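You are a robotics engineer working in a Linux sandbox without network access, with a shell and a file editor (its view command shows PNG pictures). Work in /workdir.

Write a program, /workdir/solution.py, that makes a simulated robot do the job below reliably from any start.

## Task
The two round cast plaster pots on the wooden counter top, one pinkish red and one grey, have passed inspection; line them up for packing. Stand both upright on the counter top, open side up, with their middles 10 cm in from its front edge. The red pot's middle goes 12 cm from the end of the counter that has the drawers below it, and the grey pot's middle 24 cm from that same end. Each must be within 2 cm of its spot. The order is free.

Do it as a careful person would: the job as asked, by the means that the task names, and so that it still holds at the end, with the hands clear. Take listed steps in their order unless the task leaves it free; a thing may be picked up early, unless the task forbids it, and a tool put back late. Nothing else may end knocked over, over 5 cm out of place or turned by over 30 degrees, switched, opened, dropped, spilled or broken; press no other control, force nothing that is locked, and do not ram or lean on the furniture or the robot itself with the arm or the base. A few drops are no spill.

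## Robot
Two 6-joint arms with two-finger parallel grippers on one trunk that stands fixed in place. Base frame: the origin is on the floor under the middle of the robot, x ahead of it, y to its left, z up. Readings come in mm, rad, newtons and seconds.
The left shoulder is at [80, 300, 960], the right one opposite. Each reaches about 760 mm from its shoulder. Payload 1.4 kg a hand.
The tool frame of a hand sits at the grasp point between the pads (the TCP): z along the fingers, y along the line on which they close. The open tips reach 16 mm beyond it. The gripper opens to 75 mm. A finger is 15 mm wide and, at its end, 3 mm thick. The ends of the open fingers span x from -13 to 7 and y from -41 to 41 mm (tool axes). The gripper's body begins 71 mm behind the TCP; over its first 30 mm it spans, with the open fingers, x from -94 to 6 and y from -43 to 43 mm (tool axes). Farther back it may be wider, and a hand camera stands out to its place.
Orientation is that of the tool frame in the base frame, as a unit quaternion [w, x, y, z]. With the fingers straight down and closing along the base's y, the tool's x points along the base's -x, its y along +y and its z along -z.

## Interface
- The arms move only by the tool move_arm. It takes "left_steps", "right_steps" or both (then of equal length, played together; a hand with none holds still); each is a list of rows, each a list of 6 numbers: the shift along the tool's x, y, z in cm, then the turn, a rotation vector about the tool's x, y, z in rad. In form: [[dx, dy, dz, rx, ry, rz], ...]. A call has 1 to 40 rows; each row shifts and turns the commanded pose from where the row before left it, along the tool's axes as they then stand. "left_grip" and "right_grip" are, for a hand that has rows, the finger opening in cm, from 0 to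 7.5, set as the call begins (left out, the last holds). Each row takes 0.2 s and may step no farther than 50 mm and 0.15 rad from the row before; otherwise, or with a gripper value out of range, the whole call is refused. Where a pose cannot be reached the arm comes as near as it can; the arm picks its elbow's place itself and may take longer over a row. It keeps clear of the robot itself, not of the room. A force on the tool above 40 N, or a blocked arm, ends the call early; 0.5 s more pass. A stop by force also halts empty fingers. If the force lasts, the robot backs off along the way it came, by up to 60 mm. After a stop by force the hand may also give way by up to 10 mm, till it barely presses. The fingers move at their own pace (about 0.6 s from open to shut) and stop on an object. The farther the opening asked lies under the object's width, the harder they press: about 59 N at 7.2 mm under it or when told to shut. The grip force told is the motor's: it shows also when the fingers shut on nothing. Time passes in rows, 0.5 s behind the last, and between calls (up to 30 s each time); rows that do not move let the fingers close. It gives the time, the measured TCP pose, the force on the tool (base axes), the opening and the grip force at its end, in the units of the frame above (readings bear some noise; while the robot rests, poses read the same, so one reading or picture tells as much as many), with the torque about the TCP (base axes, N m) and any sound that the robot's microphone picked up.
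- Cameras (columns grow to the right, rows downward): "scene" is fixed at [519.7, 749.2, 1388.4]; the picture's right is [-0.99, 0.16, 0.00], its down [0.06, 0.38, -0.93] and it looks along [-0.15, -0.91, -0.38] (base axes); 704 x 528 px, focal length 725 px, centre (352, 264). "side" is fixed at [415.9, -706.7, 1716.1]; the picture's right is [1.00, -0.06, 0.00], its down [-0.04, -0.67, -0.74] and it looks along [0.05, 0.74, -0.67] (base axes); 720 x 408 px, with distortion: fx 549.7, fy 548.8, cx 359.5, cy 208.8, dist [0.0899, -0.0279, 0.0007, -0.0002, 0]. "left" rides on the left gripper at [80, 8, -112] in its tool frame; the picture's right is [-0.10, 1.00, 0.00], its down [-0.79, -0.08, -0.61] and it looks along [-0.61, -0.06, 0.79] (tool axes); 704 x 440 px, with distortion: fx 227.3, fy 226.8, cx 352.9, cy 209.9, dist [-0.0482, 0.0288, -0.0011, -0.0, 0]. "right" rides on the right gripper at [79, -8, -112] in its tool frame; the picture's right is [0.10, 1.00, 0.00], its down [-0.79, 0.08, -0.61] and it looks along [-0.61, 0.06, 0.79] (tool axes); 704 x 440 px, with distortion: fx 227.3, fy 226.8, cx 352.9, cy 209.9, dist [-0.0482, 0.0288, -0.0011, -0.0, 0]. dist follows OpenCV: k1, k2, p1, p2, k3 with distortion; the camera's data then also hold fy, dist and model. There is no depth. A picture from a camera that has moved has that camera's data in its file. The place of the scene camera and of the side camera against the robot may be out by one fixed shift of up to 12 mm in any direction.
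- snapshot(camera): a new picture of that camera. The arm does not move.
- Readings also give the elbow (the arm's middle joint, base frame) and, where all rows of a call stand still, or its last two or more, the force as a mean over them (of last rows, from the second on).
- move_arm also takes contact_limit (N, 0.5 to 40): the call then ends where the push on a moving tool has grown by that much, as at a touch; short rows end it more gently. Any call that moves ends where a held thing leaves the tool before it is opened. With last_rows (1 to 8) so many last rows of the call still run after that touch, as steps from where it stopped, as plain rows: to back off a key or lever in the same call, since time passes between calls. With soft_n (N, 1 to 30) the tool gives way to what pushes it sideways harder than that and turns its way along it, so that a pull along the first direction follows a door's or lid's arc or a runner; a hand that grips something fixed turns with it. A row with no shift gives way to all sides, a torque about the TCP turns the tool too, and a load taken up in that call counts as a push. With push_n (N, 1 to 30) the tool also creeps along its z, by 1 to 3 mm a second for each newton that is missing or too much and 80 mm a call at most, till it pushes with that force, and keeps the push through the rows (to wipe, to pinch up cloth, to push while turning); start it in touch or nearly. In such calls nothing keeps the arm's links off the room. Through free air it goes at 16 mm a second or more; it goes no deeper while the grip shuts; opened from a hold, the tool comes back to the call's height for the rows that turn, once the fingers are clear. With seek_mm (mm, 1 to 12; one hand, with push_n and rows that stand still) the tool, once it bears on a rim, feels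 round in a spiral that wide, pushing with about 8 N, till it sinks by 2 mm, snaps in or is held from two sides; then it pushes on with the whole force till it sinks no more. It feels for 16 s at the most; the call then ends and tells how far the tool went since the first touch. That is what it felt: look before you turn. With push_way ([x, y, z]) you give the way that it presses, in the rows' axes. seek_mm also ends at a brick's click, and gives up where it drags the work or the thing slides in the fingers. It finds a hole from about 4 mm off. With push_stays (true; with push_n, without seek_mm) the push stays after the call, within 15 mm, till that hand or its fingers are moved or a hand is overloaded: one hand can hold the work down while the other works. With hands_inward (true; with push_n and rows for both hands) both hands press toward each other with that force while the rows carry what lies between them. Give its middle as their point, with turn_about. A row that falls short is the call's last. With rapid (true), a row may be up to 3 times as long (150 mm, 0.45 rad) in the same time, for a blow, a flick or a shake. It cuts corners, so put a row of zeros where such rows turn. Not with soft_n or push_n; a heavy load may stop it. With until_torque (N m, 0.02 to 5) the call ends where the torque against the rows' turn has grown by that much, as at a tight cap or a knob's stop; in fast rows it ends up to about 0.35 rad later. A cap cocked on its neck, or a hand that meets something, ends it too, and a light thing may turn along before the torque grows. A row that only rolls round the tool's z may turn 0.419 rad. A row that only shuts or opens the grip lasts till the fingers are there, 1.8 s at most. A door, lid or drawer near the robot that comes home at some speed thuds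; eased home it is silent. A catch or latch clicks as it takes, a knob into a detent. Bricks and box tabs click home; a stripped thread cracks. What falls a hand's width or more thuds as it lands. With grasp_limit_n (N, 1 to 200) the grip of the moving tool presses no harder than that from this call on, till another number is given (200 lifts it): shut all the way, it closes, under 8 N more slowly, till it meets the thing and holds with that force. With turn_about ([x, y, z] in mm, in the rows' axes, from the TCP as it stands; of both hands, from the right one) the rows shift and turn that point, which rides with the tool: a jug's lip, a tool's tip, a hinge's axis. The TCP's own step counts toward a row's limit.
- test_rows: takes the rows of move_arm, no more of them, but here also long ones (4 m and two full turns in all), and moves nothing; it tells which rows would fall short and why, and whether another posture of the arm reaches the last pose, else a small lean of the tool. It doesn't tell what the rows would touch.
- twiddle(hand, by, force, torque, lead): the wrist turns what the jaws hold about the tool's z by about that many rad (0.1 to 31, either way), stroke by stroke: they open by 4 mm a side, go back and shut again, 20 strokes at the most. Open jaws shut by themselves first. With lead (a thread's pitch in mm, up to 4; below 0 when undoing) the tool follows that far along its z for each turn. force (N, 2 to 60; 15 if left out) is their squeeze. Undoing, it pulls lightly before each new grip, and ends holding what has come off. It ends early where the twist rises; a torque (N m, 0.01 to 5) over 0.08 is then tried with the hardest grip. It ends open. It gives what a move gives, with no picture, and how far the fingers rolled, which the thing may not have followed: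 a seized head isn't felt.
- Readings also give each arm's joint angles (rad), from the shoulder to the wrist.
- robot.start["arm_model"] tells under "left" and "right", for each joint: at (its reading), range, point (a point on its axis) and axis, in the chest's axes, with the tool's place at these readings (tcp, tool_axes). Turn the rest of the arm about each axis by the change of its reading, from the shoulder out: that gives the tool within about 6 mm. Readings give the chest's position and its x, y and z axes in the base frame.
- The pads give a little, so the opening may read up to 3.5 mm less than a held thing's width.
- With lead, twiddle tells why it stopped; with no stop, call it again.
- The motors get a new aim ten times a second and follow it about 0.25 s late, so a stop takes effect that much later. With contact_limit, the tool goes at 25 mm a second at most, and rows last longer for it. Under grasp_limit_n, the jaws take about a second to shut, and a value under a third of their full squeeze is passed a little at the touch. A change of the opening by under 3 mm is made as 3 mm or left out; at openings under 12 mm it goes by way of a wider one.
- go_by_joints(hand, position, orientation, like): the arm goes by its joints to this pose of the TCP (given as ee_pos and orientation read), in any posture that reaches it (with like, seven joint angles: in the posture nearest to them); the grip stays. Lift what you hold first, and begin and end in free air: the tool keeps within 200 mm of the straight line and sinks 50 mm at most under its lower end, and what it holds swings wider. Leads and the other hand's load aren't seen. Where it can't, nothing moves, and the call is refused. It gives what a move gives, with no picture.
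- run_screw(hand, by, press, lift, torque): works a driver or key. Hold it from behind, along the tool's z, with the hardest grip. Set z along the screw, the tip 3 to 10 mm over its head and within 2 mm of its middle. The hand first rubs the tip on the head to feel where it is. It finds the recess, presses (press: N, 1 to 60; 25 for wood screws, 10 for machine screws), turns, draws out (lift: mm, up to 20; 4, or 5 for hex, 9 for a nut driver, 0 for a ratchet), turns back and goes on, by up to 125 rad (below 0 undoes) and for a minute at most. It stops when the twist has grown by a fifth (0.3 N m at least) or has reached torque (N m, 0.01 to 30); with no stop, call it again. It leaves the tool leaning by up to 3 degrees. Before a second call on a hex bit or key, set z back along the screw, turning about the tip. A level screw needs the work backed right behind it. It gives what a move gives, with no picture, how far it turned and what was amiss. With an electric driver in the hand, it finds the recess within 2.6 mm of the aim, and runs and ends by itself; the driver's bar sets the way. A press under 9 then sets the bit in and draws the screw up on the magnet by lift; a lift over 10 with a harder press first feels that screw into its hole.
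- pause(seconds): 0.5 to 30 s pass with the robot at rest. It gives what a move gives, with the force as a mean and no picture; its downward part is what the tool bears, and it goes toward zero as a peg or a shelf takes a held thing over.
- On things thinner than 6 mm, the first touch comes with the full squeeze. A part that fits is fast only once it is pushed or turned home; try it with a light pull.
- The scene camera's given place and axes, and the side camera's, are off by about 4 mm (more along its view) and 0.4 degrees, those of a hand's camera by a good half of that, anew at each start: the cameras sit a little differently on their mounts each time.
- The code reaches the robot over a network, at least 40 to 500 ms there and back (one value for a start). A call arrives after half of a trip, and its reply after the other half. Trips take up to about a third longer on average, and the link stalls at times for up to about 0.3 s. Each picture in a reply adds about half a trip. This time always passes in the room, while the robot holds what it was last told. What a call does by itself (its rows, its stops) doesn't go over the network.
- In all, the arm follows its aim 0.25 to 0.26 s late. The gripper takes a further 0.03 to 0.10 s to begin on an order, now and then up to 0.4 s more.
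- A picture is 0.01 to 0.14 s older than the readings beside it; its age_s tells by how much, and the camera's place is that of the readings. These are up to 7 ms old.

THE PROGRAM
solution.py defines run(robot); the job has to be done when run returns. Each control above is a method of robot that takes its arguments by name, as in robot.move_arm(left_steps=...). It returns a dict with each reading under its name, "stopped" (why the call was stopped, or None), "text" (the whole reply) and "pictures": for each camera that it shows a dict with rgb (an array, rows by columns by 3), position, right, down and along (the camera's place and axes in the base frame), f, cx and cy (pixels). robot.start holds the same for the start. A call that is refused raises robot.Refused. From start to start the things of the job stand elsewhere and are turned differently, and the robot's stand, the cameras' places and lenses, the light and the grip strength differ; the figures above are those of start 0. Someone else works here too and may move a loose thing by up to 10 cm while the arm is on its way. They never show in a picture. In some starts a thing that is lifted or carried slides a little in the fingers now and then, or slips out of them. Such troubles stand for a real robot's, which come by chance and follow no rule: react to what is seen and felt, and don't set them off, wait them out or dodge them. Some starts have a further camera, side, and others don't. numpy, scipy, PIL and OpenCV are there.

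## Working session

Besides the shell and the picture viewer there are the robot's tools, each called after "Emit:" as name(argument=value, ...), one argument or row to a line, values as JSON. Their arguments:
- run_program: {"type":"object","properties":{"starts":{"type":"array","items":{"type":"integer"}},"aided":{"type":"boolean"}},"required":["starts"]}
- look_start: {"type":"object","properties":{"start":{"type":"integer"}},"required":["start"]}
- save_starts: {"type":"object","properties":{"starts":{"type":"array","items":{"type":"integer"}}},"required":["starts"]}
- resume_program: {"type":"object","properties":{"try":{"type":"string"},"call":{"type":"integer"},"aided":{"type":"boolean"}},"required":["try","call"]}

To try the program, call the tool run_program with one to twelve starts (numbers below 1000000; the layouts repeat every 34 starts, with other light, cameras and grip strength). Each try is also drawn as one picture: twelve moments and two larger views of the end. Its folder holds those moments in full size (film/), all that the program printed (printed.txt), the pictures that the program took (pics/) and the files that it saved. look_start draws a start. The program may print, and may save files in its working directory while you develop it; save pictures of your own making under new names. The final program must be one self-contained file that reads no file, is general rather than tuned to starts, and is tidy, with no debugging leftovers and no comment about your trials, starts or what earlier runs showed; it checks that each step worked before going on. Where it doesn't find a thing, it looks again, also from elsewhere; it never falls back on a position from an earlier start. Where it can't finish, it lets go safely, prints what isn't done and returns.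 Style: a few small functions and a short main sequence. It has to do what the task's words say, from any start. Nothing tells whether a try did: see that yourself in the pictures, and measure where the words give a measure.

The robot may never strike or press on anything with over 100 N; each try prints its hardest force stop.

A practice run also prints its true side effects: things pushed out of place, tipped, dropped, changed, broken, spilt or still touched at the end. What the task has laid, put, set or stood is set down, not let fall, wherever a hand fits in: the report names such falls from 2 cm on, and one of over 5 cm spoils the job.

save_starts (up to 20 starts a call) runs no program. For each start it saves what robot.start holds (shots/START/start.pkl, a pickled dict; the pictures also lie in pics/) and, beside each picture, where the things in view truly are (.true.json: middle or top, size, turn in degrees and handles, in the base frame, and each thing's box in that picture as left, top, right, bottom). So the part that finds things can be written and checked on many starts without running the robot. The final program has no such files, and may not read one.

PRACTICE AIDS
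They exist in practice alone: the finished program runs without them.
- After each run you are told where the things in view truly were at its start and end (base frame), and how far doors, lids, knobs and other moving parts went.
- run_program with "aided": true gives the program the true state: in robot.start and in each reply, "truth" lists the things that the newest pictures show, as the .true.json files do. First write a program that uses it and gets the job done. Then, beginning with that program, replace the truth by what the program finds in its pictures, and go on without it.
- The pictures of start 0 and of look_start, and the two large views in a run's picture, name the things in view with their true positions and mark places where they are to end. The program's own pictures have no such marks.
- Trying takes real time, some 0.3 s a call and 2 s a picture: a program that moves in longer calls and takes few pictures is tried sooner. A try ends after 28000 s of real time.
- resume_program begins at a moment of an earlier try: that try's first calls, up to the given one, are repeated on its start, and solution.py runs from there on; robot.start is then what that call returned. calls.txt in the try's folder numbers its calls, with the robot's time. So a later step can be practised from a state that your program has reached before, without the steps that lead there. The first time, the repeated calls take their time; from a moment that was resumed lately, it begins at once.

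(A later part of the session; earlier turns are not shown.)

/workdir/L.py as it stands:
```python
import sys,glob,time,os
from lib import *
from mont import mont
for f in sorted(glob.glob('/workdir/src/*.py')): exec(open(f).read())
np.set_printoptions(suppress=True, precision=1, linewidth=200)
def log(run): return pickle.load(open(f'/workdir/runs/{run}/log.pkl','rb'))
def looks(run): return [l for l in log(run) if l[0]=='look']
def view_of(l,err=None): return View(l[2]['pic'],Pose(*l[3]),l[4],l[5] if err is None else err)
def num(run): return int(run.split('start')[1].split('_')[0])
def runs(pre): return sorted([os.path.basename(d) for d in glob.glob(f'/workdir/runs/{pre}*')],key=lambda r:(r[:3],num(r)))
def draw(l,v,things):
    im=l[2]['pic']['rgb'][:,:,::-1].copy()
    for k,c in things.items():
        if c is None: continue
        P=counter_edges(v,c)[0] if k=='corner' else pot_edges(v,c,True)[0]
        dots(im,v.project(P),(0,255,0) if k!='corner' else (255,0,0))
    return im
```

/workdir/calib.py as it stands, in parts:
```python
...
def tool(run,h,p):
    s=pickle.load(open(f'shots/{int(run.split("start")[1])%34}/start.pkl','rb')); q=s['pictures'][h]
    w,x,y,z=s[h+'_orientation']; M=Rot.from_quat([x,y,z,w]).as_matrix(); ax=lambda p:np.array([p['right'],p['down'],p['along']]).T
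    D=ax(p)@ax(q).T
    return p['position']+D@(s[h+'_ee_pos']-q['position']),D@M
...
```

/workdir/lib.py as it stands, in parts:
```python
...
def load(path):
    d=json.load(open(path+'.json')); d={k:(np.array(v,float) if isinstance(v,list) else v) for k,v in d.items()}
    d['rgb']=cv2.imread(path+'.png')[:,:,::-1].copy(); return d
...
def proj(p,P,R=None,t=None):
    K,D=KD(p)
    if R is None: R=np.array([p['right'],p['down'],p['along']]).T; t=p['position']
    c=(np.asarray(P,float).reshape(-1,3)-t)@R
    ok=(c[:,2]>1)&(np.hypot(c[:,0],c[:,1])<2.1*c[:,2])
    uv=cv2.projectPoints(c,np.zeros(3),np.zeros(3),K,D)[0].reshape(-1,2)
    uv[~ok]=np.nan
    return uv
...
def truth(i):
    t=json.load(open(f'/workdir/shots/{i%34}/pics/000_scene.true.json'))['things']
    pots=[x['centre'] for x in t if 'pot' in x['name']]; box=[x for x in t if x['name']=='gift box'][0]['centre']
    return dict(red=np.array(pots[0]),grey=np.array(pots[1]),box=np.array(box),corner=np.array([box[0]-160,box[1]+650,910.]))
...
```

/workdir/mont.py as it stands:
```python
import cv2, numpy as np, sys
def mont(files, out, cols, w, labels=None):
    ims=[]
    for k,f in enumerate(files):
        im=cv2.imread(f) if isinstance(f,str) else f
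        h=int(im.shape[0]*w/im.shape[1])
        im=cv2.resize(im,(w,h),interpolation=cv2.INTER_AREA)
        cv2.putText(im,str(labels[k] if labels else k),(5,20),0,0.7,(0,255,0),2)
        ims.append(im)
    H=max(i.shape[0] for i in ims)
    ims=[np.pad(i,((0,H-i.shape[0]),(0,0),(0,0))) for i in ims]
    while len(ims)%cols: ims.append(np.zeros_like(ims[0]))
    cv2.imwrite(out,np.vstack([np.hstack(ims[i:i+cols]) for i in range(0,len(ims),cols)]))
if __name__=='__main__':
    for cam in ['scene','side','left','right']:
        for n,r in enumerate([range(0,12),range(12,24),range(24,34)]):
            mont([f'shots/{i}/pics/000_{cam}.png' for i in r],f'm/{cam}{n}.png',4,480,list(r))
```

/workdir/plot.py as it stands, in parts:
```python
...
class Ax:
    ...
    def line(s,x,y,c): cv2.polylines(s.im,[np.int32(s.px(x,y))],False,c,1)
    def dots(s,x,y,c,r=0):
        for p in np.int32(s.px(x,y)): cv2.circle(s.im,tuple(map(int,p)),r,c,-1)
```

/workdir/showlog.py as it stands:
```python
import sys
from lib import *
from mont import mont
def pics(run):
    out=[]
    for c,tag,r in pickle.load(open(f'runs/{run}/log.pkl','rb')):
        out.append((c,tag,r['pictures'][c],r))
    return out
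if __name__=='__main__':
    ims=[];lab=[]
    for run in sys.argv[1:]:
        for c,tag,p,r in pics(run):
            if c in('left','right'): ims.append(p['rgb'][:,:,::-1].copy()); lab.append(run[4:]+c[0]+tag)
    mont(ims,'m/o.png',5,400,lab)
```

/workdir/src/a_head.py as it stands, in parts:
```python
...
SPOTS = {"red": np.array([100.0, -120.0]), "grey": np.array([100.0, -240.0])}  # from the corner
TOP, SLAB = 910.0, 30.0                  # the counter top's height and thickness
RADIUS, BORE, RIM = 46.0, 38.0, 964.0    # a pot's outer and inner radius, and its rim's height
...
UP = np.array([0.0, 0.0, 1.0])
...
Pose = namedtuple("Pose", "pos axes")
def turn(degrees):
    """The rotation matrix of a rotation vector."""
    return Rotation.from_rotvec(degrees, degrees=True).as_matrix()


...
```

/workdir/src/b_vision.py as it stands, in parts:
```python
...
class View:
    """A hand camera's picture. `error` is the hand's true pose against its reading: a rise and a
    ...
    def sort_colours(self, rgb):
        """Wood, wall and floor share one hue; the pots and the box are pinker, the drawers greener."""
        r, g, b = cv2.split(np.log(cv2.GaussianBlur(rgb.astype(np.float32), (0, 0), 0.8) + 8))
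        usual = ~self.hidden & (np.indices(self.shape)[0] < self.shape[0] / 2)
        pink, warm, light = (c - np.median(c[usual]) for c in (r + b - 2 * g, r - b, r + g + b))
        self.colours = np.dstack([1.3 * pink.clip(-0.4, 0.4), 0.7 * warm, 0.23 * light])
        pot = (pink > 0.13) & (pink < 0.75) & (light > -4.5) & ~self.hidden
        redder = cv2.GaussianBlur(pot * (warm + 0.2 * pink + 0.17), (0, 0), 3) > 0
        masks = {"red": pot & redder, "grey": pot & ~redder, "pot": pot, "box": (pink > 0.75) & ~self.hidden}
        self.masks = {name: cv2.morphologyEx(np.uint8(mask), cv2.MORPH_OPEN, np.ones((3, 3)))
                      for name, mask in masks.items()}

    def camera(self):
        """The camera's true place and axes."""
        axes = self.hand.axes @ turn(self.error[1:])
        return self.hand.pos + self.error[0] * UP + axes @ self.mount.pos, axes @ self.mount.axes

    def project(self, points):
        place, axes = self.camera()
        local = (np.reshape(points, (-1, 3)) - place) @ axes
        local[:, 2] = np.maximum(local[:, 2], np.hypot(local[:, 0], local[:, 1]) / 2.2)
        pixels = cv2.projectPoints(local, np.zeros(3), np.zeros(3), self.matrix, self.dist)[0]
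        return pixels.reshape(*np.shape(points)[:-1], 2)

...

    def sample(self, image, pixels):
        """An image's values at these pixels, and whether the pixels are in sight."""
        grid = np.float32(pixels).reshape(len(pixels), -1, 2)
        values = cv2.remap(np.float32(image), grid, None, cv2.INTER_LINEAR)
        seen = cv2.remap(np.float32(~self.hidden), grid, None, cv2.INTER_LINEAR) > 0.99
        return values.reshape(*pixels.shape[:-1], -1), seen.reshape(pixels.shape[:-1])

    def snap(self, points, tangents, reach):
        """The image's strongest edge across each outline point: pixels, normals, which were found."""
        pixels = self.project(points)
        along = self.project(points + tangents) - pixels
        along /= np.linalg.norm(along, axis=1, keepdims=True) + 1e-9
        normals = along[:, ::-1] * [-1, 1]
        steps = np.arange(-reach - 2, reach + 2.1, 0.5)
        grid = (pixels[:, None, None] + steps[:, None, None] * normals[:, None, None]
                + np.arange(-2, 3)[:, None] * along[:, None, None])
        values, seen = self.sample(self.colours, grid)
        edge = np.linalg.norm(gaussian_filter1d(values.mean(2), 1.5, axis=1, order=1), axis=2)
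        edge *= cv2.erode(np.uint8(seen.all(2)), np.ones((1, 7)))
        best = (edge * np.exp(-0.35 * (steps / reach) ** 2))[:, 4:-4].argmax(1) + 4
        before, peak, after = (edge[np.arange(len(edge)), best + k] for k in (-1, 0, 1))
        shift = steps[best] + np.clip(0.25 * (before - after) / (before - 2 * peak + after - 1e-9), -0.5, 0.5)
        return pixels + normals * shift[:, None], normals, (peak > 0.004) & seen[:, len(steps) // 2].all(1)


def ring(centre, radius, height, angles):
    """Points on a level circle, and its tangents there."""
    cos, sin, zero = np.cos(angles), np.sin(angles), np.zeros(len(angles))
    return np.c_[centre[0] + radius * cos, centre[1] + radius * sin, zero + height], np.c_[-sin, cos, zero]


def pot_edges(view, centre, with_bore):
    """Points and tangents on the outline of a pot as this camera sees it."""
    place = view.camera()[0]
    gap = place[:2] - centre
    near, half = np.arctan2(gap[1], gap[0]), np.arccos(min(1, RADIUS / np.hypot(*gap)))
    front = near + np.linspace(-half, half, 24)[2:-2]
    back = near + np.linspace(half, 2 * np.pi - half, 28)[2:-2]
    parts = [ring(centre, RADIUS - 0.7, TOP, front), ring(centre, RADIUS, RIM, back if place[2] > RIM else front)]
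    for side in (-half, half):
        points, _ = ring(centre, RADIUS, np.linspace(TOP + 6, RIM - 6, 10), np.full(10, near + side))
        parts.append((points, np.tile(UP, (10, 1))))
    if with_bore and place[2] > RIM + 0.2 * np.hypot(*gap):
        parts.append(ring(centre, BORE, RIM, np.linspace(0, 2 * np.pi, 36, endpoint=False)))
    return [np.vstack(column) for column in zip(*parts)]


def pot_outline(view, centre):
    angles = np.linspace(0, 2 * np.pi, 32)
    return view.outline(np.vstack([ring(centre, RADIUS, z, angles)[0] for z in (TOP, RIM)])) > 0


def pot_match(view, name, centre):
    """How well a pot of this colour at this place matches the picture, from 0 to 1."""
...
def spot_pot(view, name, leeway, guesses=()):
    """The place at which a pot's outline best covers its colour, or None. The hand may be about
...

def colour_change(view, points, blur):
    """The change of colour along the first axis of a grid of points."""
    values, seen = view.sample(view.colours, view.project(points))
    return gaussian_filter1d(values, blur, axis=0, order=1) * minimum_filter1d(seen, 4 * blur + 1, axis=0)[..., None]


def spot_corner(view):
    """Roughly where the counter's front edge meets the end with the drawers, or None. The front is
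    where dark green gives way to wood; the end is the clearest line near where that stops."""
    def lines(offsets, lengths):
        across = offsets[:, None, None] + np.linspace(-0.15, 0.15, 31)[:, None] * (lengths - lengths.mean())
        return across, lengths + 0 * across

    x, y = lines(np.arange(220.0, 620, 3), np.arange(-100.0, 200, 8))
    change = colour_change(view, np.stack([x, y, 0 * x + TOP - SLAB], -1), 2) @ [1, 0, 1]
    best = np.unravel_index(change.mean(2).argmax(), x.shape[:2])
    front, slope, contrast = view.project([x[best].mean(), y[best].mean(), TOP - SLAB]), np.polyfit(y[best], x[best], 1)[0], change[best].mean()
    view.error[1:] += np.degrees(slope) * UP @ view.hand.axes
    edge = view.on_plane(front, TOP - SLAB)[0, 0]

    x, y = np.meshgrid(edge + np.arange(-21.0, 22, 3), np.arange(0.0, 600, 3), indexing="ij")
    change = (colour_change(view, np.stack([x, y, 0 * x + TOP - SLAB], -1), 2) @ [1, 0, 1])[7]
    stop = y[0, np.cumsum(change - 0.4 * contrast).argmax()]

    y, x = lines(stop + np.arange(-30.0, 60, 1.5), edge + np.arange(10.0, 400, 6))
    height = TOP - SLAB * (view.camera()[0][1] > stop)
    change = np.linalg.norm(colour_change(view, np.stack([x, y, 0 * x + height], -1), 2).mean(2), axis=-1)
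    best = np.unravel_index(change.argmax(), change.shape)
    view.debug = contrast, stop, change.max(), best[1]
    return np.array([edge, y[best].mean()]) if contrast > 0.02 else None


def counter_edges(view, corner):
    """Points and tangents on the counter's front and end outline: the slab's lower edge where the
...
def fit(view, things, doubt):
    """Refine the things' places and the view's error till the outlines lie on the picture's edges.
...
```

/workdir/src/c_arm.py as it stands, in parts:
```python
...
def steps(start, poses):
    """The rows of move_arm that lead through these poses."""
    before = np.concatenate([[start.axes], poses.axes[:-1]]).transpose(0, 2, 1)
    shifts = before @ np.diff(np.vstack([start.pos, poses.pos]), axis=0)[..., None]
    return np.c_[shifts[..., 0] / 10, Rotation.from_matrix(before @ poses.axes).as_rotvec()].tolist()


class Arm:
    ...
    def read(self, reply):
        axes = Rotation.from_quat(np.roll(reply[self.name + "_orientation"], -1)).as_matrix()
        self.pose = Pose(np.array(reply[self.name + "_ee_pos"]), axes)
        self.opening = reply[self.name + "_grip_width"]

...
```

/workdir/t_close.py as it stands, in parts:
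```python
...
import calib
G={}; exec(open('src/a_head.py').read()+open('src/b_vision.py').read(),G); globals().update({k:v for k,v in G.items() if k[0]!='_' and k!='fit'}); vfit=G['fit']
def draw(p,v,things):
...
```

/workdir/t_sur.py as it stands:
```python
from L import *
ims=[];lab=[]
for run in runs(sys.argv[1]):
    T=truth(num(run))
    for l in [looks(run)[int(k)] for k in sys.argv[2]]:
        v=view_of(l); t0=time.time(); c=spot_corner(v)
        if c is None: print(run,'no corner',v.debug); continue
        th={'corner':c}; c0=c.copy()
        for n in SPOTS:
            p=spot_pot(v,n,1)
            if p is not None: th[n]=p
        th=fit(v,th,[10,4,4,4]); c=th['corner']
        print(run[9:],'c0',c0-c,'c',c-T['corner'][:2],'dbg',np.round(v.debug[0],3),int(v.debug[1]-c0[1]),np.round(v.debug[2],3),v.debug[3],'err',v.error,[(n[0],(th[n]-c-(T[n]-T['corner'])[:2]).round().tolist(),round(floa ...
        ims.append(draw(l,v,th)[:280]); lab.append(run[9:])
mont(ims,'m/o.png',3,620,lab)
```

View /workdir/m/o.png

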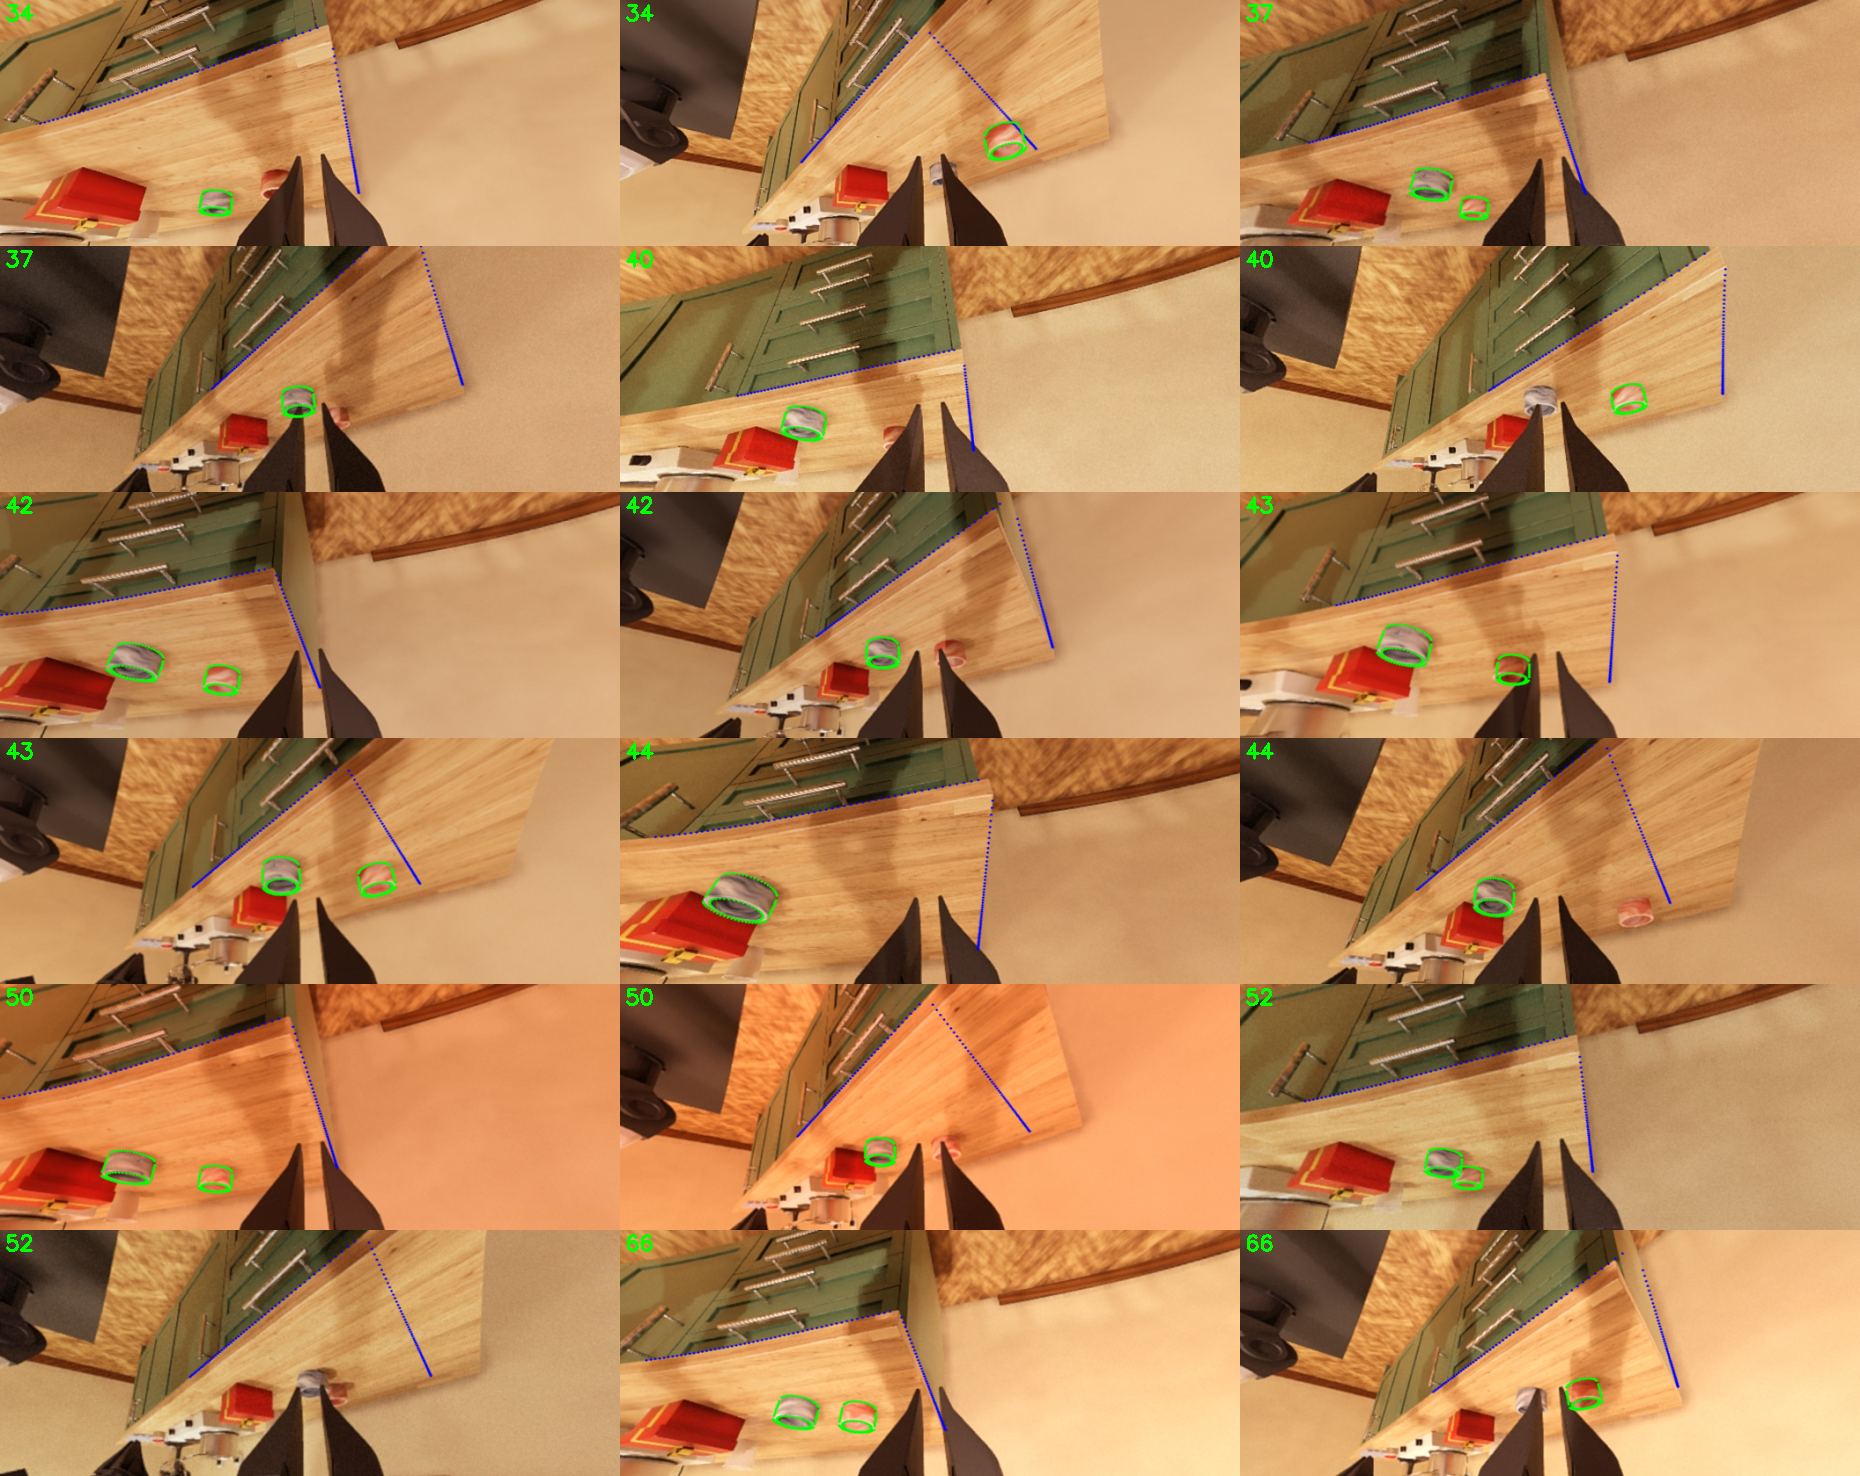

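```bash
cd /workdir; python3 - <<'E'
s=open('src/b_vision.py').read()
s=s.replace('''        r, g, b = cv2.split(np.log(cv2.GaussianBlur(rgb.astype(np.float32), (0, 0), 0.8) + 8))
''','''        self.rgb = cv2.GaussianBlur(rgb.astype(np.float32), (0, 0), 0.8) + 8
        r, g, b = cv2.split(np.log(self.rgb))
''').replace('''        self.colours = np.dstack([1.3 * pink.clip(-0.4, 0.4), 0.7 * warm, 0.23 * light])
''','')
a=s.index("    def sample(self"); b=s.index("    def snap(self")
s=s[:a]+'''    def change(self, pixels, blur):
        """The change of pinkness, warmth and light along the first axis of a grid of pixels; zero
        where it is out of sight."""
        grid = np.float32(pixels).reshape(len(pixels), -1, 2)
        values = cv2.remap(self.rgb, grid, None, cv2.INTER_LINEAR, borderMode=cv2.BORDER_REPLICATE)
        seen = cv2.remap(np.uint8(~self.hidden), grid, None, cv2.INTER_NEAREST)
        slope = gaussian_filter1d(values, blur, axis=0, order=1) / gaussian_filter1d(values, 8 * blur, axis=0)
        change = slope @ [[1.3, 0.7, 0.23], [-2.6, 0, 0.23], [1.3, -0.7, 0.23]]
        return (change * minimum_filter1d(seen, 7, axis=0)[..., None]).reshape(*pixels.shape[:-1], 3)

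'''+s[b:]
a=s.index("        grid = (pixels[:, None, None]"); b=s.index("        best = (edge")
s=s[:a]+'''        grid = pixels + steps[:, None, None, None] * normals + np.arange(-2, 3)[:, None, None] * along
        edge = np.linalg.norm(self.change(grid, 1.5).mean(1), axis=2).T
'''+s[b:]
s=s.replace("(peak > 0.004) & seen[:, len(steps) // 2].all(1)","(peak > 0.004) & (edge[:, 2:-2].min(1) > 0)")
a=s.index("def colour_change"); b=s.index("def spot_corner")
s=s[:a]+s[b:]
import re
s=re.sub(r"colour_change\(view, (np.stack\(\[.*?\], -1\)), 2\)",r"view.change(view.project(\1), 2)",s)
open('src/b_vision.py','w').write(s)
E
python3 t_sur.py 006 0
cat > t_bias.py <<'E'
import L
from L import *
def cal(l,T,v,shape=None,names=('corner','red','grey')):
    "6-dof pose with true places; returns per-part residuals in px"
    h0=v.hand; x=np.r_[v.error,0,0]
    def setx(x): v.error=x[:4]; v.hand=Pose(h0.pos+[x[4],x[5],0],h0.axes)
    for reach in (8,6,4,3,2,2):
        setx(x); F=[]
        for n in names:
            P,Tn=counter_edges(v,T[n][:2]) if n=='corner' else pot_edges(v,T[n][:2],True)
            px,nr,g=v.snap(P,Tn,reach)
            if n=='corner': kind=np.r_[[0]*(len(P)//2),[1]*(len(P)//2)]; out=np.where(kind[:,None]==0,[[-1,0,0]],[[0,1,0]]); sg=np.sign(((v.project(P+out)-v.project(P))*nr).sum(1))
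            else:
                kind=np.r_[[2]*20,[3]*24,[4]*20,[5]*36][:len(P)]; sg=np.sign(((px-v.project(np.r_[T[n][:2],964 ]*1.0 if 0 else T[n]))*nr).sum(1))
                if len(P)>64: sg[64:]=np.sign(((px-v.project(np.r_[T[n][:2],964]))*nr).sum(1))[64:]
            F.append((P[g],px[g],nr[g]*sg[g,None],kind[g]))
        P,px,nr,kind=[np.concatenate(z) for z in zip(*F)]
        def res(x): setx(x); return np.r_[((px-v.project(P))*nr).sum(1),x/[15,4,4,4,10,10]]
        so=least_squares(res,x,loss='cauchy',f_scale=max(.6,reach/4)); x=so.x
    r=so.fun[:-6]; setx(x)
    return x,[np.median(r[kind==k]) if (kind==k).sum()>5 else np.nan for k in range(6)]
if __name__=='__main__':
  np.set_printoptions(precision=2); R=[]
  for run in runs('006'):
    T=truth(num(run)); l=looks(run)[0]; v=view_of(l); th={'corner':spot_corner(v)}
    for n in SPOTS:
        p=spot_pot(v,n,1)
        if p is not None: th[n]=p
    fit(v,th,[10,4,4,4]); x,b=cal(l,T,v); R.append(b); print(run,x,np.array(b))
  print('front end foot rim sides bore (px outward)',np.nanmean(R,0))
E
python3 t_bias.py
```

```text
34 c0 [  2.1 -11.4] c [-1.5 -0.6] dbg 0.106 3 0.03 13 err [ 0.5 -0.2  0.6  3.6] [('g', [10.0, -6.0], 0.9)] [(104, 104), (91, 100)] 0.8
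37 c0 [-3.6 -8.9] c [ 1.3 -2.6] dbg 0.117 4 0.018 13 err [3.8 0.3 0.3 2.6] [('r', [13.0, -9.0], 0.92), ('g', [9.0, -8.0], 0.9)] [(77, 77), (92, 100), (92, 100)] 0.6
40 c0 [ 1.2 -2.4] c [-14.4   0.9] dbg 0.121 -1 0.012 16 err [ 2.9 -0.2  0.6  0.4] [('g', [10.0, -4.0], 0.95)] [(79, 80), (83, 100)] 0.5
42 c0 [-0.4  0. ] c [-0.9 -2. ] dbg 0.121 18 0.026 15 err [ 3.1 -0.9  0.7 -2.4] [('r', [9.0, -4.0], 0.93), ('g', [7.0, -6.0], 0.93)] [(76, 76), (88, 100), (88, 100)] 0.5
43 c0 [-17.2   5. ] c [-1.9 -1. ] dbg 0.112 0 0.016 16 err [ 8.6  1.3 -2.1  0.2] [('r', [8.0, -1.0], 0.92), ('g', [8.0, -5.0], 0.96)] [(101, 108), (51, 57), (83, 100)] 0.4
44 c0 [29.2  8.3] c [-2.2  0.2] dbg 0.116 -7 0.017 18 err [-1.  -0.6  6.6 -3. ] [('g', [6.0, -7.0], 0.96)] [(90, 94), (84, 100)] 0.3
50 c0 [-2.5 -9.4] c [-0.1 -0.6] dbg 0.109 3 0.019 14 err [ 2.5 -1.1 -0.6  2. ] [('r', [8.0, -7.0], 0.89), ('g', [6.0, -5.0], 0.91)] [(82, 82), (88, 100), (88, 100)] 0.5
52 c0 [-16.8   0.8] c [ 0.8 -0.8] dbg 0.111 0 0.031 15 err [ 7.3 -0.1 -2.2  0.1] [('r', [18.0, -10.0], 0.89), ('g', [12.0, -9.0], 0.89)] [(102, 102), (68, 100), (91, 100)] 0.5
66 c0 [14.6 -1.4] c [0.8 0.9] dbg 0.12 4 0.025 14 err [ 1.1  0.4  3.1 -1.3] [('r', [11.0, -6.0], 0.89), ('g', [9.0, -7.0], 0.93)] [(74, 74), (98, 100), (91, 100)] 0.7
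006_start34 [14.82  0.32  3.46  3.39  7.57  0.76] [ 0.05 -0.09 -0.6  -0.91 -0.18 -0.07]
006_start37 [-3.19  1.    0.7   2.66  5.83  4.4 ] [ 0.15 -0.22 -0.54 -0.46 -0.51  0.09]
006_start40 [ 9.53 -1.12  1.28  1.1  13.07 -4.94] [ 1.68 -0.04 -0.38 -0.22 -0.86  0.07]
006_start42 [-7.29  0.11  0.81 -2.17  8.91  3.75] [ 0.21 -0.38 -0.57 -0.4  -0.49  0.19]
006_start43 [13.24  0.42 -1.48  0.77  1.28 -3.66] [ 1.76 -0.09 -0.53 -0.46 -0.65 -0.29]
006_start44 [-7.61 -0.78  5.47 -2.9   0.83 -0.19] [ 0.15 -0.04 -0.76 -0.25 -2.01  0.79]
006_start50 [-0.92 -0.63 -0.12  1.99  4.42  1.5 ] [ 0.1  -0.18 -0.35 -0.41 -0.73  0.19]
006_start52 [11.76  0.13 -0.53 -0.01  5.35  0.88] [ 0.08 -0.07 -0.05 -0.68 -0.69 -0.4 ]
006_start66 [-0.18  1.81  5.24 -1.27 11.26  2.92] [ 0.15 -0.25 -0.61 -0.66 -0.42  0.09]
front end foot rim sides bore (px outward) [ 0.48 -0.15 -0.49 -0.49 -0.73  0.07]
```

```bash
cd /workdir; cat > t_shape.py <<'E'
from L import *
import calib, showlog
from scipy.sparse import lil_matrix
D=[]
def model(v,T,sh):
    Rf,Rr,H,Bo,S=sh[:5]; cam=v.camera()[0]; P=[];Tn=[];K=[];C=[]
    for n in ('red','grey'):
        p,t=pot_edges(v,T[n][:2],True); k=np.r_[[2]*20,[3]*24,[4]*20,[5]*36][:len(p)]
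        P.append(p);Tn.append(t);K.append(k);C.append(np.tile(T[n],(len(p),1)))
    p,t=counter_edges(v,T['corner'][:2]); P.append(p);Tn.append(t);K.append(np.r_[[0]*(len(p)//2),[1]*(len(p)//2)]);C.append(p*0)
    return [np.concatenate(z) for z in (P,Tn,K,C)]
def shaped(P,K,C,sh):
    Rf,Rr,H,Bo,S=sh[:5]; P=P.copy(); d=(P-C)[:,:2]; d/=np.linalg.norm(d,axis=1)[:,None]; u=(P[:,2]-910)/54
    r=np.where(K==5,Bo,np.where(K==4,sh[6],Rf+(Rr-Rf)*u)); m=K>=2
    P[m,:2]=(C[:,:2]+d*r[:,None])[m]; P[m,2]=(910+u*H)[m]; P[(K<2)&(P[:,2]<900),2]=910-S
    return P
sh=np.array([45.3,46,54,38,30,0,46.])
items=[]
for run in ['004_start%d'%i for i in (0,6,32,10)]:
    T=truth(num(run)); cal=pickle.load(open(f'm/cal_{run}.pkl','rb'))
    for (c,tag,p,r),o in zip([x for x in showlog.pics(run) if x[0] in('left','right')],cal):
        if o[5]<.7*o[6] or (run=='004_start10' and tag not in('over','survey')) or (run=='004_start10' and c=='right'): continue
        tcp,M=calib.tool(run,c,p); v=View(p,Pose(tcp,M),75,np.zeros(4)); x=o[4]; dR=turn(x[3:]); d=p['position']+x[:3]+dR@(tcp-p['position'])-tcp
        items.append((v,T,v.hand,np.r_[d[2],x[3:]@M,d[:2]]))
import t_bias
for run in runs('006'):
    T=truth(num(run)); l=looks(run)[0]; v=view_of(l); th={'corner':spot_corner(v)}; h=v.hand
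    for n in SPOTS:
        p=spot_pot(v,n,1)
        if p is not None: th[n]=p
    fit(v,th,[10,4,4,4]); x,b=t_bias.cal(l,T,v); items.append((v,T,h,x))
def setx(it,x): it[0].error=x[:4]; it[0].hand=Pose(it[2].pos+[x[4],x[5],0],it[2].axes)
X=np.r_[sh,np.concatenate([i[3] for i in items])]; n=len(sh); np.set_printoptions(precision=2)
for reach in (4,3,2,2):
    F=[]
    for j,it in enumerate(items):
        v=it[0]; setx(it,X[n+6*j:n+6*j+6]); P,Tn,K,C=model(v,it[1],X); px,nr,g=v.snap(shaped(P,K,C,X),Tn,reach)
        sg=np.where(K>=2,np.sign(((px-v.project(C+[0,0,27]*(K==5)[:,None]))*nr).sum(1)),1)
        F.append((P[g],K[g],C[g],px[g],nr[g]*sg[g,None]))
    def res(X):
        out=[]
        for j,(it,(P,K,C,px,nr)) in enumerate(zip(items,F)):
            x=X[n+6*j:n+6*j+6]; setx(it,x); out+= [((px-it[0].project(shaped(P,K,C,X)))*nr).sum(1)-X[5]*((K>=2)&(K<5)),x/[20,5,5,5,15,15]]
        return np.concatenate(out)
    S=lil_matrix((len(res(X)),len(X))); S[:,:n]=1; r0=0
    for j,f in enumerate(F): S[r0:r0+len(f[0])+6,n+6*j:n+6*j+6]=1; r0+=len(f[0])+6
    X=least_squares(res,X,jac_sparsity=S,loss='cauchy',f_scale=.6,x_scale='jac',max_nfev=25).x
    print(len(items),'Rf Rr H bore slab pxbias Rside',X[:n])
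print(X[n:].reshape(-1,6).mean(0),X[n:].reshape(-1,6)[-9:])
E
timeout 550 python3 t_shape.py
```

```text
24 Rf Rr H bore slab pxbias Rside [44.82 46.31 54.32 38.09 31.12 -0.5  46.37]
24 Rf Rr H bore slab pxbias Rside [44.67 46.32 54.48 38.05 31.94 -0.51 46.37]
24 Rf Rr H bore slab pxbias Rside [44.56 46.28 54.55 37.99 32.77 -0.47 46.31]
24 Rf Rr H bore slab pxbias Rside [44.48 46.21 54.58 37.95 33.51 -0.44 46.26]
[-6.    0.36  0.74  0.17  2.13  1.17] [[14.58  0.43  3.39  3.34  5.81  1.5 ]
 [-3.1   1.09  0.59  2.66  2.92  5.79]
 [ 8.75 -1.07  1.17  0.74 10.25 -5.54]
 [-6.79  0.27  0.73 -2.1   6.2   6.01]
 [12.46  0.41 -1.64  0.52 -0.56 -4.4 ]
 [-6.26 -0.67  5.63 -2.86 -0.81  0.07]
 [-0.39 -0.57 -0.13  1.98  2.41  2.53]
 [11.91  0.28 -0.53 -0.02  3.04  1.72]
 [ 0.76  1.7   5.05 -1.19  8.31  4.29]]
```

```bash
cd /workdir; python3 - <<'E'
from L import *
ims=[];lab=[]
for i in range(34):
    T=truth(i); p=load(f'shots/{i}/pics/000_scene'); c=T['corner']
    u=proj(p,c+[60,0,0])[0]
    if not (np.isfinite(u).all() and 60<u[0]<640 and 30<u[1]<450): continue
    im=cv2.resize(p['rgb'][:,:,::-1],None,fx=3,fy=3,interpolation=cv2.INTER_CUBIC)
    for dz,col in ((0,(255,0,0)),(-30,(0,255,0)),(-40,(0,0,255))):
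        P=np.r_[c+[0,0,dz]+np.arange(0,200,12)[:,None]*[1,0,0],c+[0,0,dz]+np.arange(0,200,12)[:,None]*[0,-1,0]]; dots(im,proj(p,P)+1/3,col,3)
    x,y=np.int32(u*3); ims.append(im[max(0,y-90):y+170,max(0,x-180):x+180].copy()); lab.append(i)
print(lab); mont(ims[:12],'m/o.png',4,400,lab)
E
```

```text
[1, 2, 4, 5, 6, 15, 17, 20, 21, 22, 23, 25, 26, 32, 33]
```

View /workdir/m/o.png

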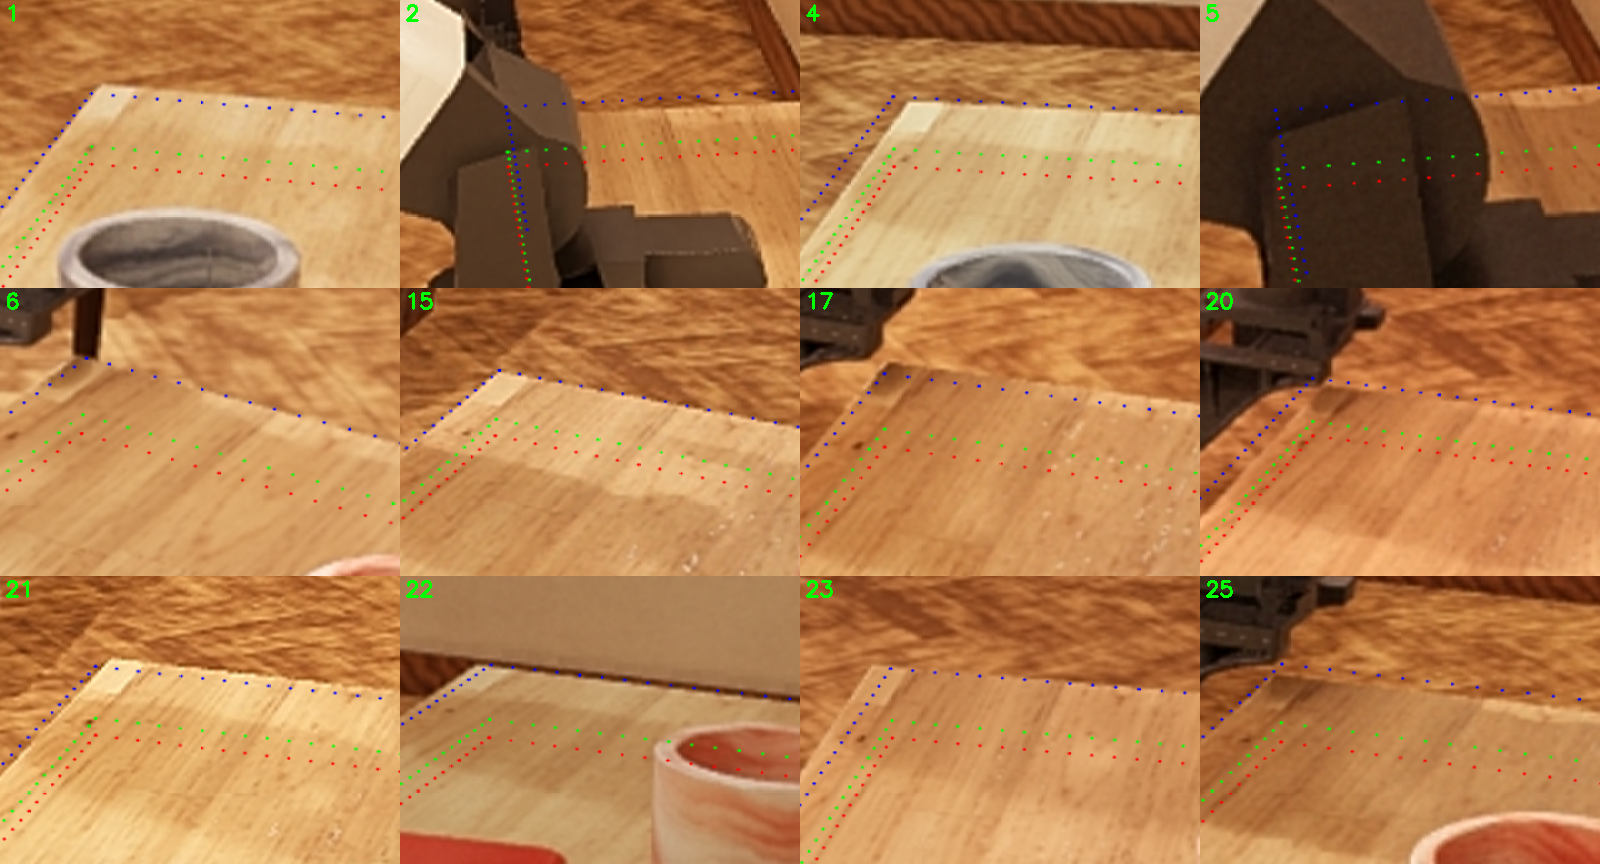

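```bash
cd /workdir; python3 - <<'E'
from L import *
import t_bias
ims=[];lab=[]
for run in runs('006'):
    T=truth(num(run)); l=looks(run)[0]; v=view_of(l); th={'corner':spot_corner(v)}
    for n in SPOTS:
        p=spot_pot(v,n,1)
        if p is not None: th[n]=p
    c=fit(v,th,[10,4,4,4])['corner']
    z,y=np.meshgrid(np.arange(860,940,.25),c[1]-np.arange(10,400,1.),indexing='ij')
    px=v.project(np.stack([0*y+c[0],y,z],-1)); im=cv2.remap(l[2]['pic']['rgb'][:,:,::-1].copy(),np.float32(px),None,cv2.INTER_CUBIC)[::-1].copy()
    im=cv2.resize(im,(600,320))
    for zz in (880,910,920): cv2.line(im,(0,int((940-zz)*4)),(40,int((940-zz)*4)),(255,0,0),1)
    ims.append(im); lab.append(run[9:])
mont(ims,'m/o.png',3,500,lab)
E
```

```text
(no output)
```

View /workdir/m/o.png

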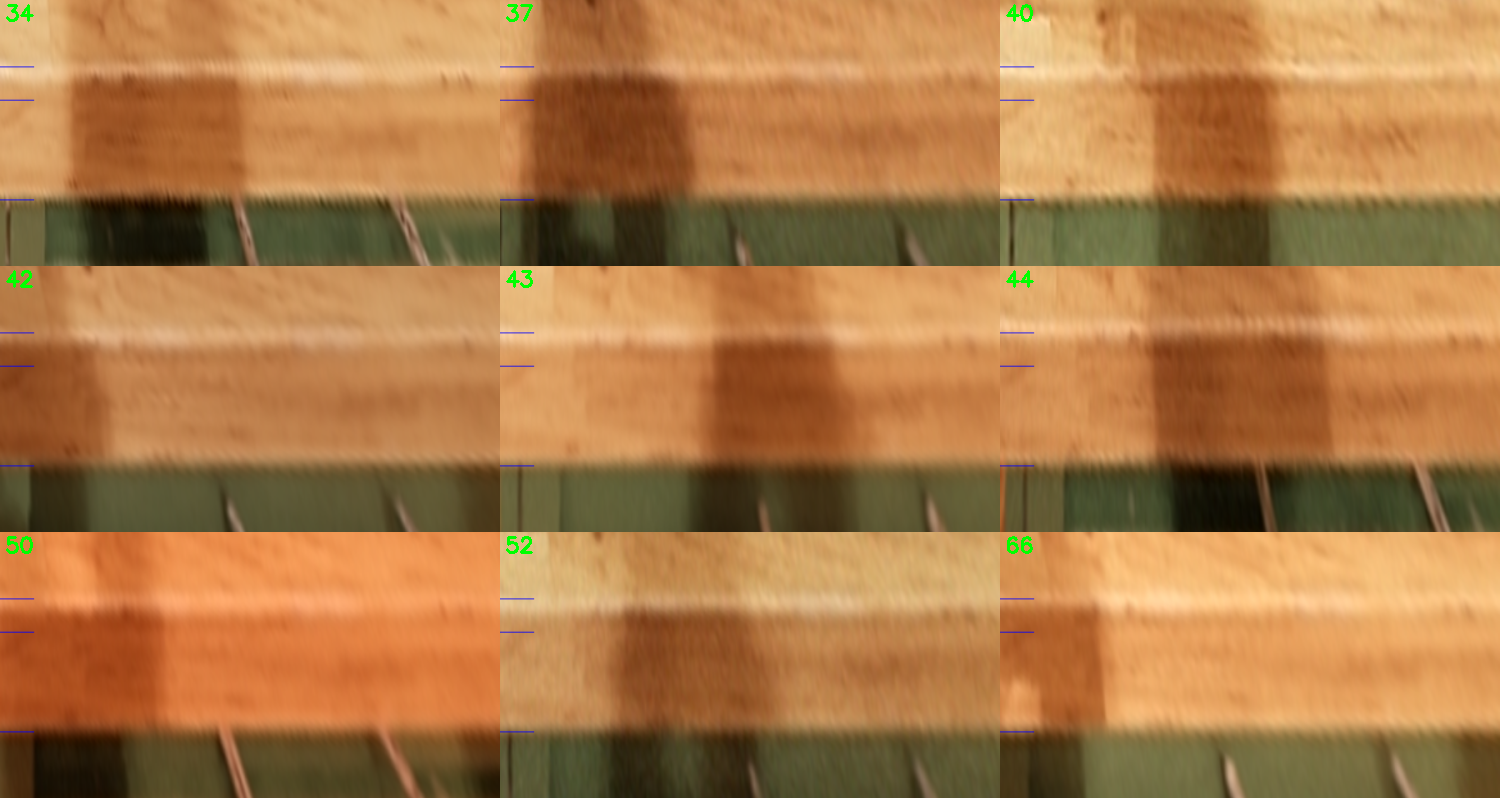

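```bash
cd /workdir; python3 - <<'E'
s=open('src/b_vision.py').read()
a=s.index("def pot_edges"); b=s.index("def pot_outline")
s=s[:a]+'''def pot_edges(view, centre, with_bore):
    """Points and tangents on the outline of a pot as this camera sees it."""
    place = view.camera()[0]
    gap = place[:2] - centre
    blur = np.hypot(*gap) / 500  # an edge shows about half a pixel inside the true one
    radius, foot, rim = RADIUS - blur, TOP + blur / 2, RIM - blur / 2
    near, half = np.arctan2(gap[1], gap[0]), np.arccos(min(1, RADIUS / np.hypot(*gap)))
    front = near + np.linspace(-half, half, 24)[2:-2]
    back = near + np.linspace(half, 2 * np.pi - half, 28)[2:-2]
    parts = [ring(centre, radius - BEVEL, foot, front), ring(centre, radius, rim, back if place[2] > RIM else front)]
    for side in (-half, half):
        points, _ = ring(centre, radius, np.linspace(TOP + 6, RIM - 6, 10), np.full(10, near + side))
        parts.append((points, np.tile(UP, (10, 1))))
    if with_bore and place[2] > RIM + 0.2 * np.hypot(*gap):
        parts.append(ring(centre, BORE, RIM, np.linspace(0, 2 * np.pi, 36, endpoint=False)))
    return [np.vstack(column) for column in zip(*parts)]


'''+s[b:]
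open('src/b_vision.py','w').write(s)
s=open('src/a_head.py').read()
s=s.replace("910.0, 30.0 ","910.0, 39.0 ").replace("ZONE =","BEVEL = 1.3                              # at a pot's foot\nZONE =")
open('src/a_head.py','w').write(s)
E
python3 t_sur.py 006 0 | cut -d' ' -f1-40 | sed 's/c0.*c \[/c [/; s/dbg.*err/err/'
cat > t_cl2.py <<'E'
from L import *
import calib, showlog
ims=[];lab=[]
for run in runs('004'):
    T=truth(num(run)); cal=pickle.load(open(f'm/cal_{run}.pkl','rb'))
    for (c,tag,p,r),o in zip([x for x in showlog.pics(run) if x[0] in('left','right')],cal):
        if tag[:2] not in ('lo',): continue
        tcp,M=calib.tool(run,c,p); v=View(p,Pose(tcp,M),75,np.zeros(4)); t0=time.time()
        name=min(('red','grey'),key=lambda k:np.hypot(*(T[k][:2]-tcp[:2]-(90 if tag[0]=='l' else 0)*M[:2,2])))
        c0=spot_pot(v,name,15,[T[name][:2]+[8,-8]]); e0=v.error[0]
        if c0 is None: print(run,c,tag,name,'none'); ims.append(p['rgb'][:250,100:600,::-1]); lab.append(tag); continue
        th=fit(v,{name:c0},[20,4,4,4]); m=pot_match(v,name,th[name])
        print(run[9:],c[0],f'{tag:7s}{name:5s}',c0-T[name][:2],round(e0),th[name]-T[name][:2],v.error,np.round(o[4][3:]@M,1),v.support[name],round(m,2),round(time.time()-t0,2))
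        ims.append(draw([0,0,dict(pic=p)],v,th)[:250,100:600]); lab.append(run[9:]+c[0]+tag)
mont(ims,'m/o.png',5,380,lab)
E
python3 t_cl2.py
```

```text
34 c [-0.4 -0.3] err [-1.7 -0.2  1.1  3.5] [('g', [-5.0, 5.0], 0.85)] [(102, 102), (90, 100)] 0.6
37 c [ 3.6 -2.2] err [-0.4  0.1  0.5  2.5] [('r', [-6.0, 5.0], 0.92), ('g', [-3.0, 3.0], 0.86)] [(76, 77), (92, 100), (93, 100)] 0.5
40 c [-11.4   1.7] err [-0.4 -0.3  0.9  0.4] [('g', [-2.0, 5.0], 0.93)] [(78, 79), (83, 100)] 0.4
42 c [ 1.6 -1.8] err [-1.  -1.2  0.9 -2.4] [('r', [-5.0, 6.0], 0.89), ('g', [-3.0, 8.0], 0.89)] [(76, 76), (86, 100), (89, 100)] 0.4
43 c [ 0.2 -2.5] err [ 2.1  1.3 -2.2  0.2] [('r', [-6.0, 7.0], 0.88), ('g', [-2.0, 6.0], 0.93)] [(102, 108), (47, 57), (77, 100)] 0.5
44 c [-0.8 -1.2] err [-6.6 -0.6  6.6 -3. ] [('g', [-1.0, 4.0], 0.92)] [(86, 92), (78, 100)] 0.5
50 c [ 1.  -0.6] err [-2.4 -1.1 -0.4  1.9] [('r', [-7.0, 6.0], 0.83), ('g', [-5.0, 10.0], 0.87)] [(82, 82), (89, 100), (90, 100)] 0.7
52 c [ 3.6 -0.9] err [ 0.3 -0.1 -2.5  0.1] [('r', [2.0, -0.0], 0.87), ('g', [-1.0, 1.0], 0.86)] [(101, 101), (69, 100), (90, 100)] 0.4
66 c [2.6 0.7] err [-2.8  0.2  3.5 -1.3] [('r', [-2.0, 2.0], 0.87), ('g', [-3.0, 6.0], 0.89)] [(74, 74), (91, 100), (90, 100)] 0.6
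0 l look45 red   [ 0.7 -1. ] -10 [-2.3  2. ] [-8.4 -0.5  1.2  1.8] [0.3 2.  3.7] (90, 100) 0.93 0.12
0 r look65 red   [1.8 6.2] 0 [-0.   3.5] [-3.9  0.2 -1.4 -2.2] [ 6.  -1.2  0.6] (59, 64) 0.93 0.13
0 r look50 grey  [5.1 4.1] 2 [-1.   0.8] [-0.6  0.4  0.3 -0.5] [ 0.8 -0.4 -0.5] (86, 100) 0.9 0.09
3 l look50 grey  [  5.7 -14.3] -6 [ 2.2 -5.7] [-4.8 -0.5  0.6  2.9] [-0.3  1.   3. ] (85, 100) 0.96 0.11
004_start3 right look65 red none
3 r look25 grey  [21.8 17.9] -28 [8.2 4.2] [-25.    3.2   6.3  -0.3] [ 1.5  5.8 -3.7] (97, 100) 0.93 0.12
4 l look55 red   [ 4.3 -2.9] 11 [1.9 2.5] [ 5.7 -0.4 -2.3  1.2] [-1.  -2.2  0.6] (82, 100) 0.94 0.11
4 l look30 grey  [-6.   2.7] 13 [-1.2  6.6] [ 5.5 -1.6 -2.1  0.4] [-1.7 -1.8  1.5] (92, 100) 0.93 0.09
4 r look55 red   [15.4  8.6] 1 [6.7 1.8] [-4.4  0.4  0.7 -2.1] [-1.8  1.6 -3.3] (76, 100) 0.79 0.1
4 r look25 grey  [ 18.4 -94.4] 7 [ 17.5 -99. ] [ 1.3  2.1  0.4 -0.3] [ 2.8 -0.5 -0.2] (85, 87) 0.98 0.14
6 l look65 red   [10.  -4.6] 0 [ 4.4 -0.9] [-3.5  0.  -0.9 -0.1] [-1.3  1.4 -3. ] (61, 64) 0.88 0.09
6 l look50 grey  [  4.6 -10.3] 0 [ 1.8 -3. ] [-0.4 -0.7  0.6  1.1] [-0.6  0.1  0.7] (85, 100) 0.95 0.17
6 r look25 grey  [12.  -6.6] 17 [ 7.9 -1.7] [ 5.5 -1.7 -2.3  0.3] [-1.  -2.2  2.9] (97, 100) 0.9 0.13
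10 l look65 red   [-4.4  2.1] -31 [-6.5  0.7] [-25.5   0.2   5.9  -3.3] [ 1.4  5.7 -2.2] (57, 60) 0.95 0.12
10 l look35 grey  [  2.4 -24. ] -23 [ -8.  -14.8] [-16.8   1.3   6.4  -0.5] [-0.4  6.6 -2.5] (86, 95) 0.95 0.12
10 r look25 grey  [ 2. 10.] 0 [-5.1  2.7] [-6.8  1.4  1.6 -0.3] [2.2 1.7 0.3] (95, 100) 0.89 0.12
16 l look65 grey  [  3.7 -16. ] -5 [0.3 0.5] [-4.6 -0.2  0.1  3.3] [5.7 3.3 5.6] (59, 64) 0.93 0.1
16 r look50 red   [7.6 0.9] -16 [2.6 0.1] [-11.1  -0.6   3.2   0.8] [-1.5  3.5  0. ] (83, 95) 0.88 0.13
16 r look25 grey  [12.1 -0.1] -5 [3.4 1.2] [-4.5 -0.9  2.6  0.2] [-0.1  3.   0.9] (92, 96) 0.97 0.09
32 l look50 red   [ 6.8 -7. ] -13 [-1.4 -3.9] [-12.3   0.5   3.4  -1.4] [ 0.8  3.5 -0.5] (84, 100) 0.93 0.13
32 l look55 grey  [  1.1 -12.8] -19 [-4.6 -6.3] [-15.5   0.6   4.   -1. ] [ 0.6  3.6 -0.6] (83, 98) 0.94 0.13
32 r look50 red   [7.5 8.9] -7 [0.3 3.1] [-6.7  0.6  2.5 -1.3] [ 0.2  2.2 -1.6] (88, 100) 0.9 0.13
32 r look25 grey  [9.7 3.9] 1 [ 1.6 -1.5] [-2.7  1.2  1.8 -0.4] [ 0.6  1.7 -1.5] (89, 100) 0.95 0.11
```

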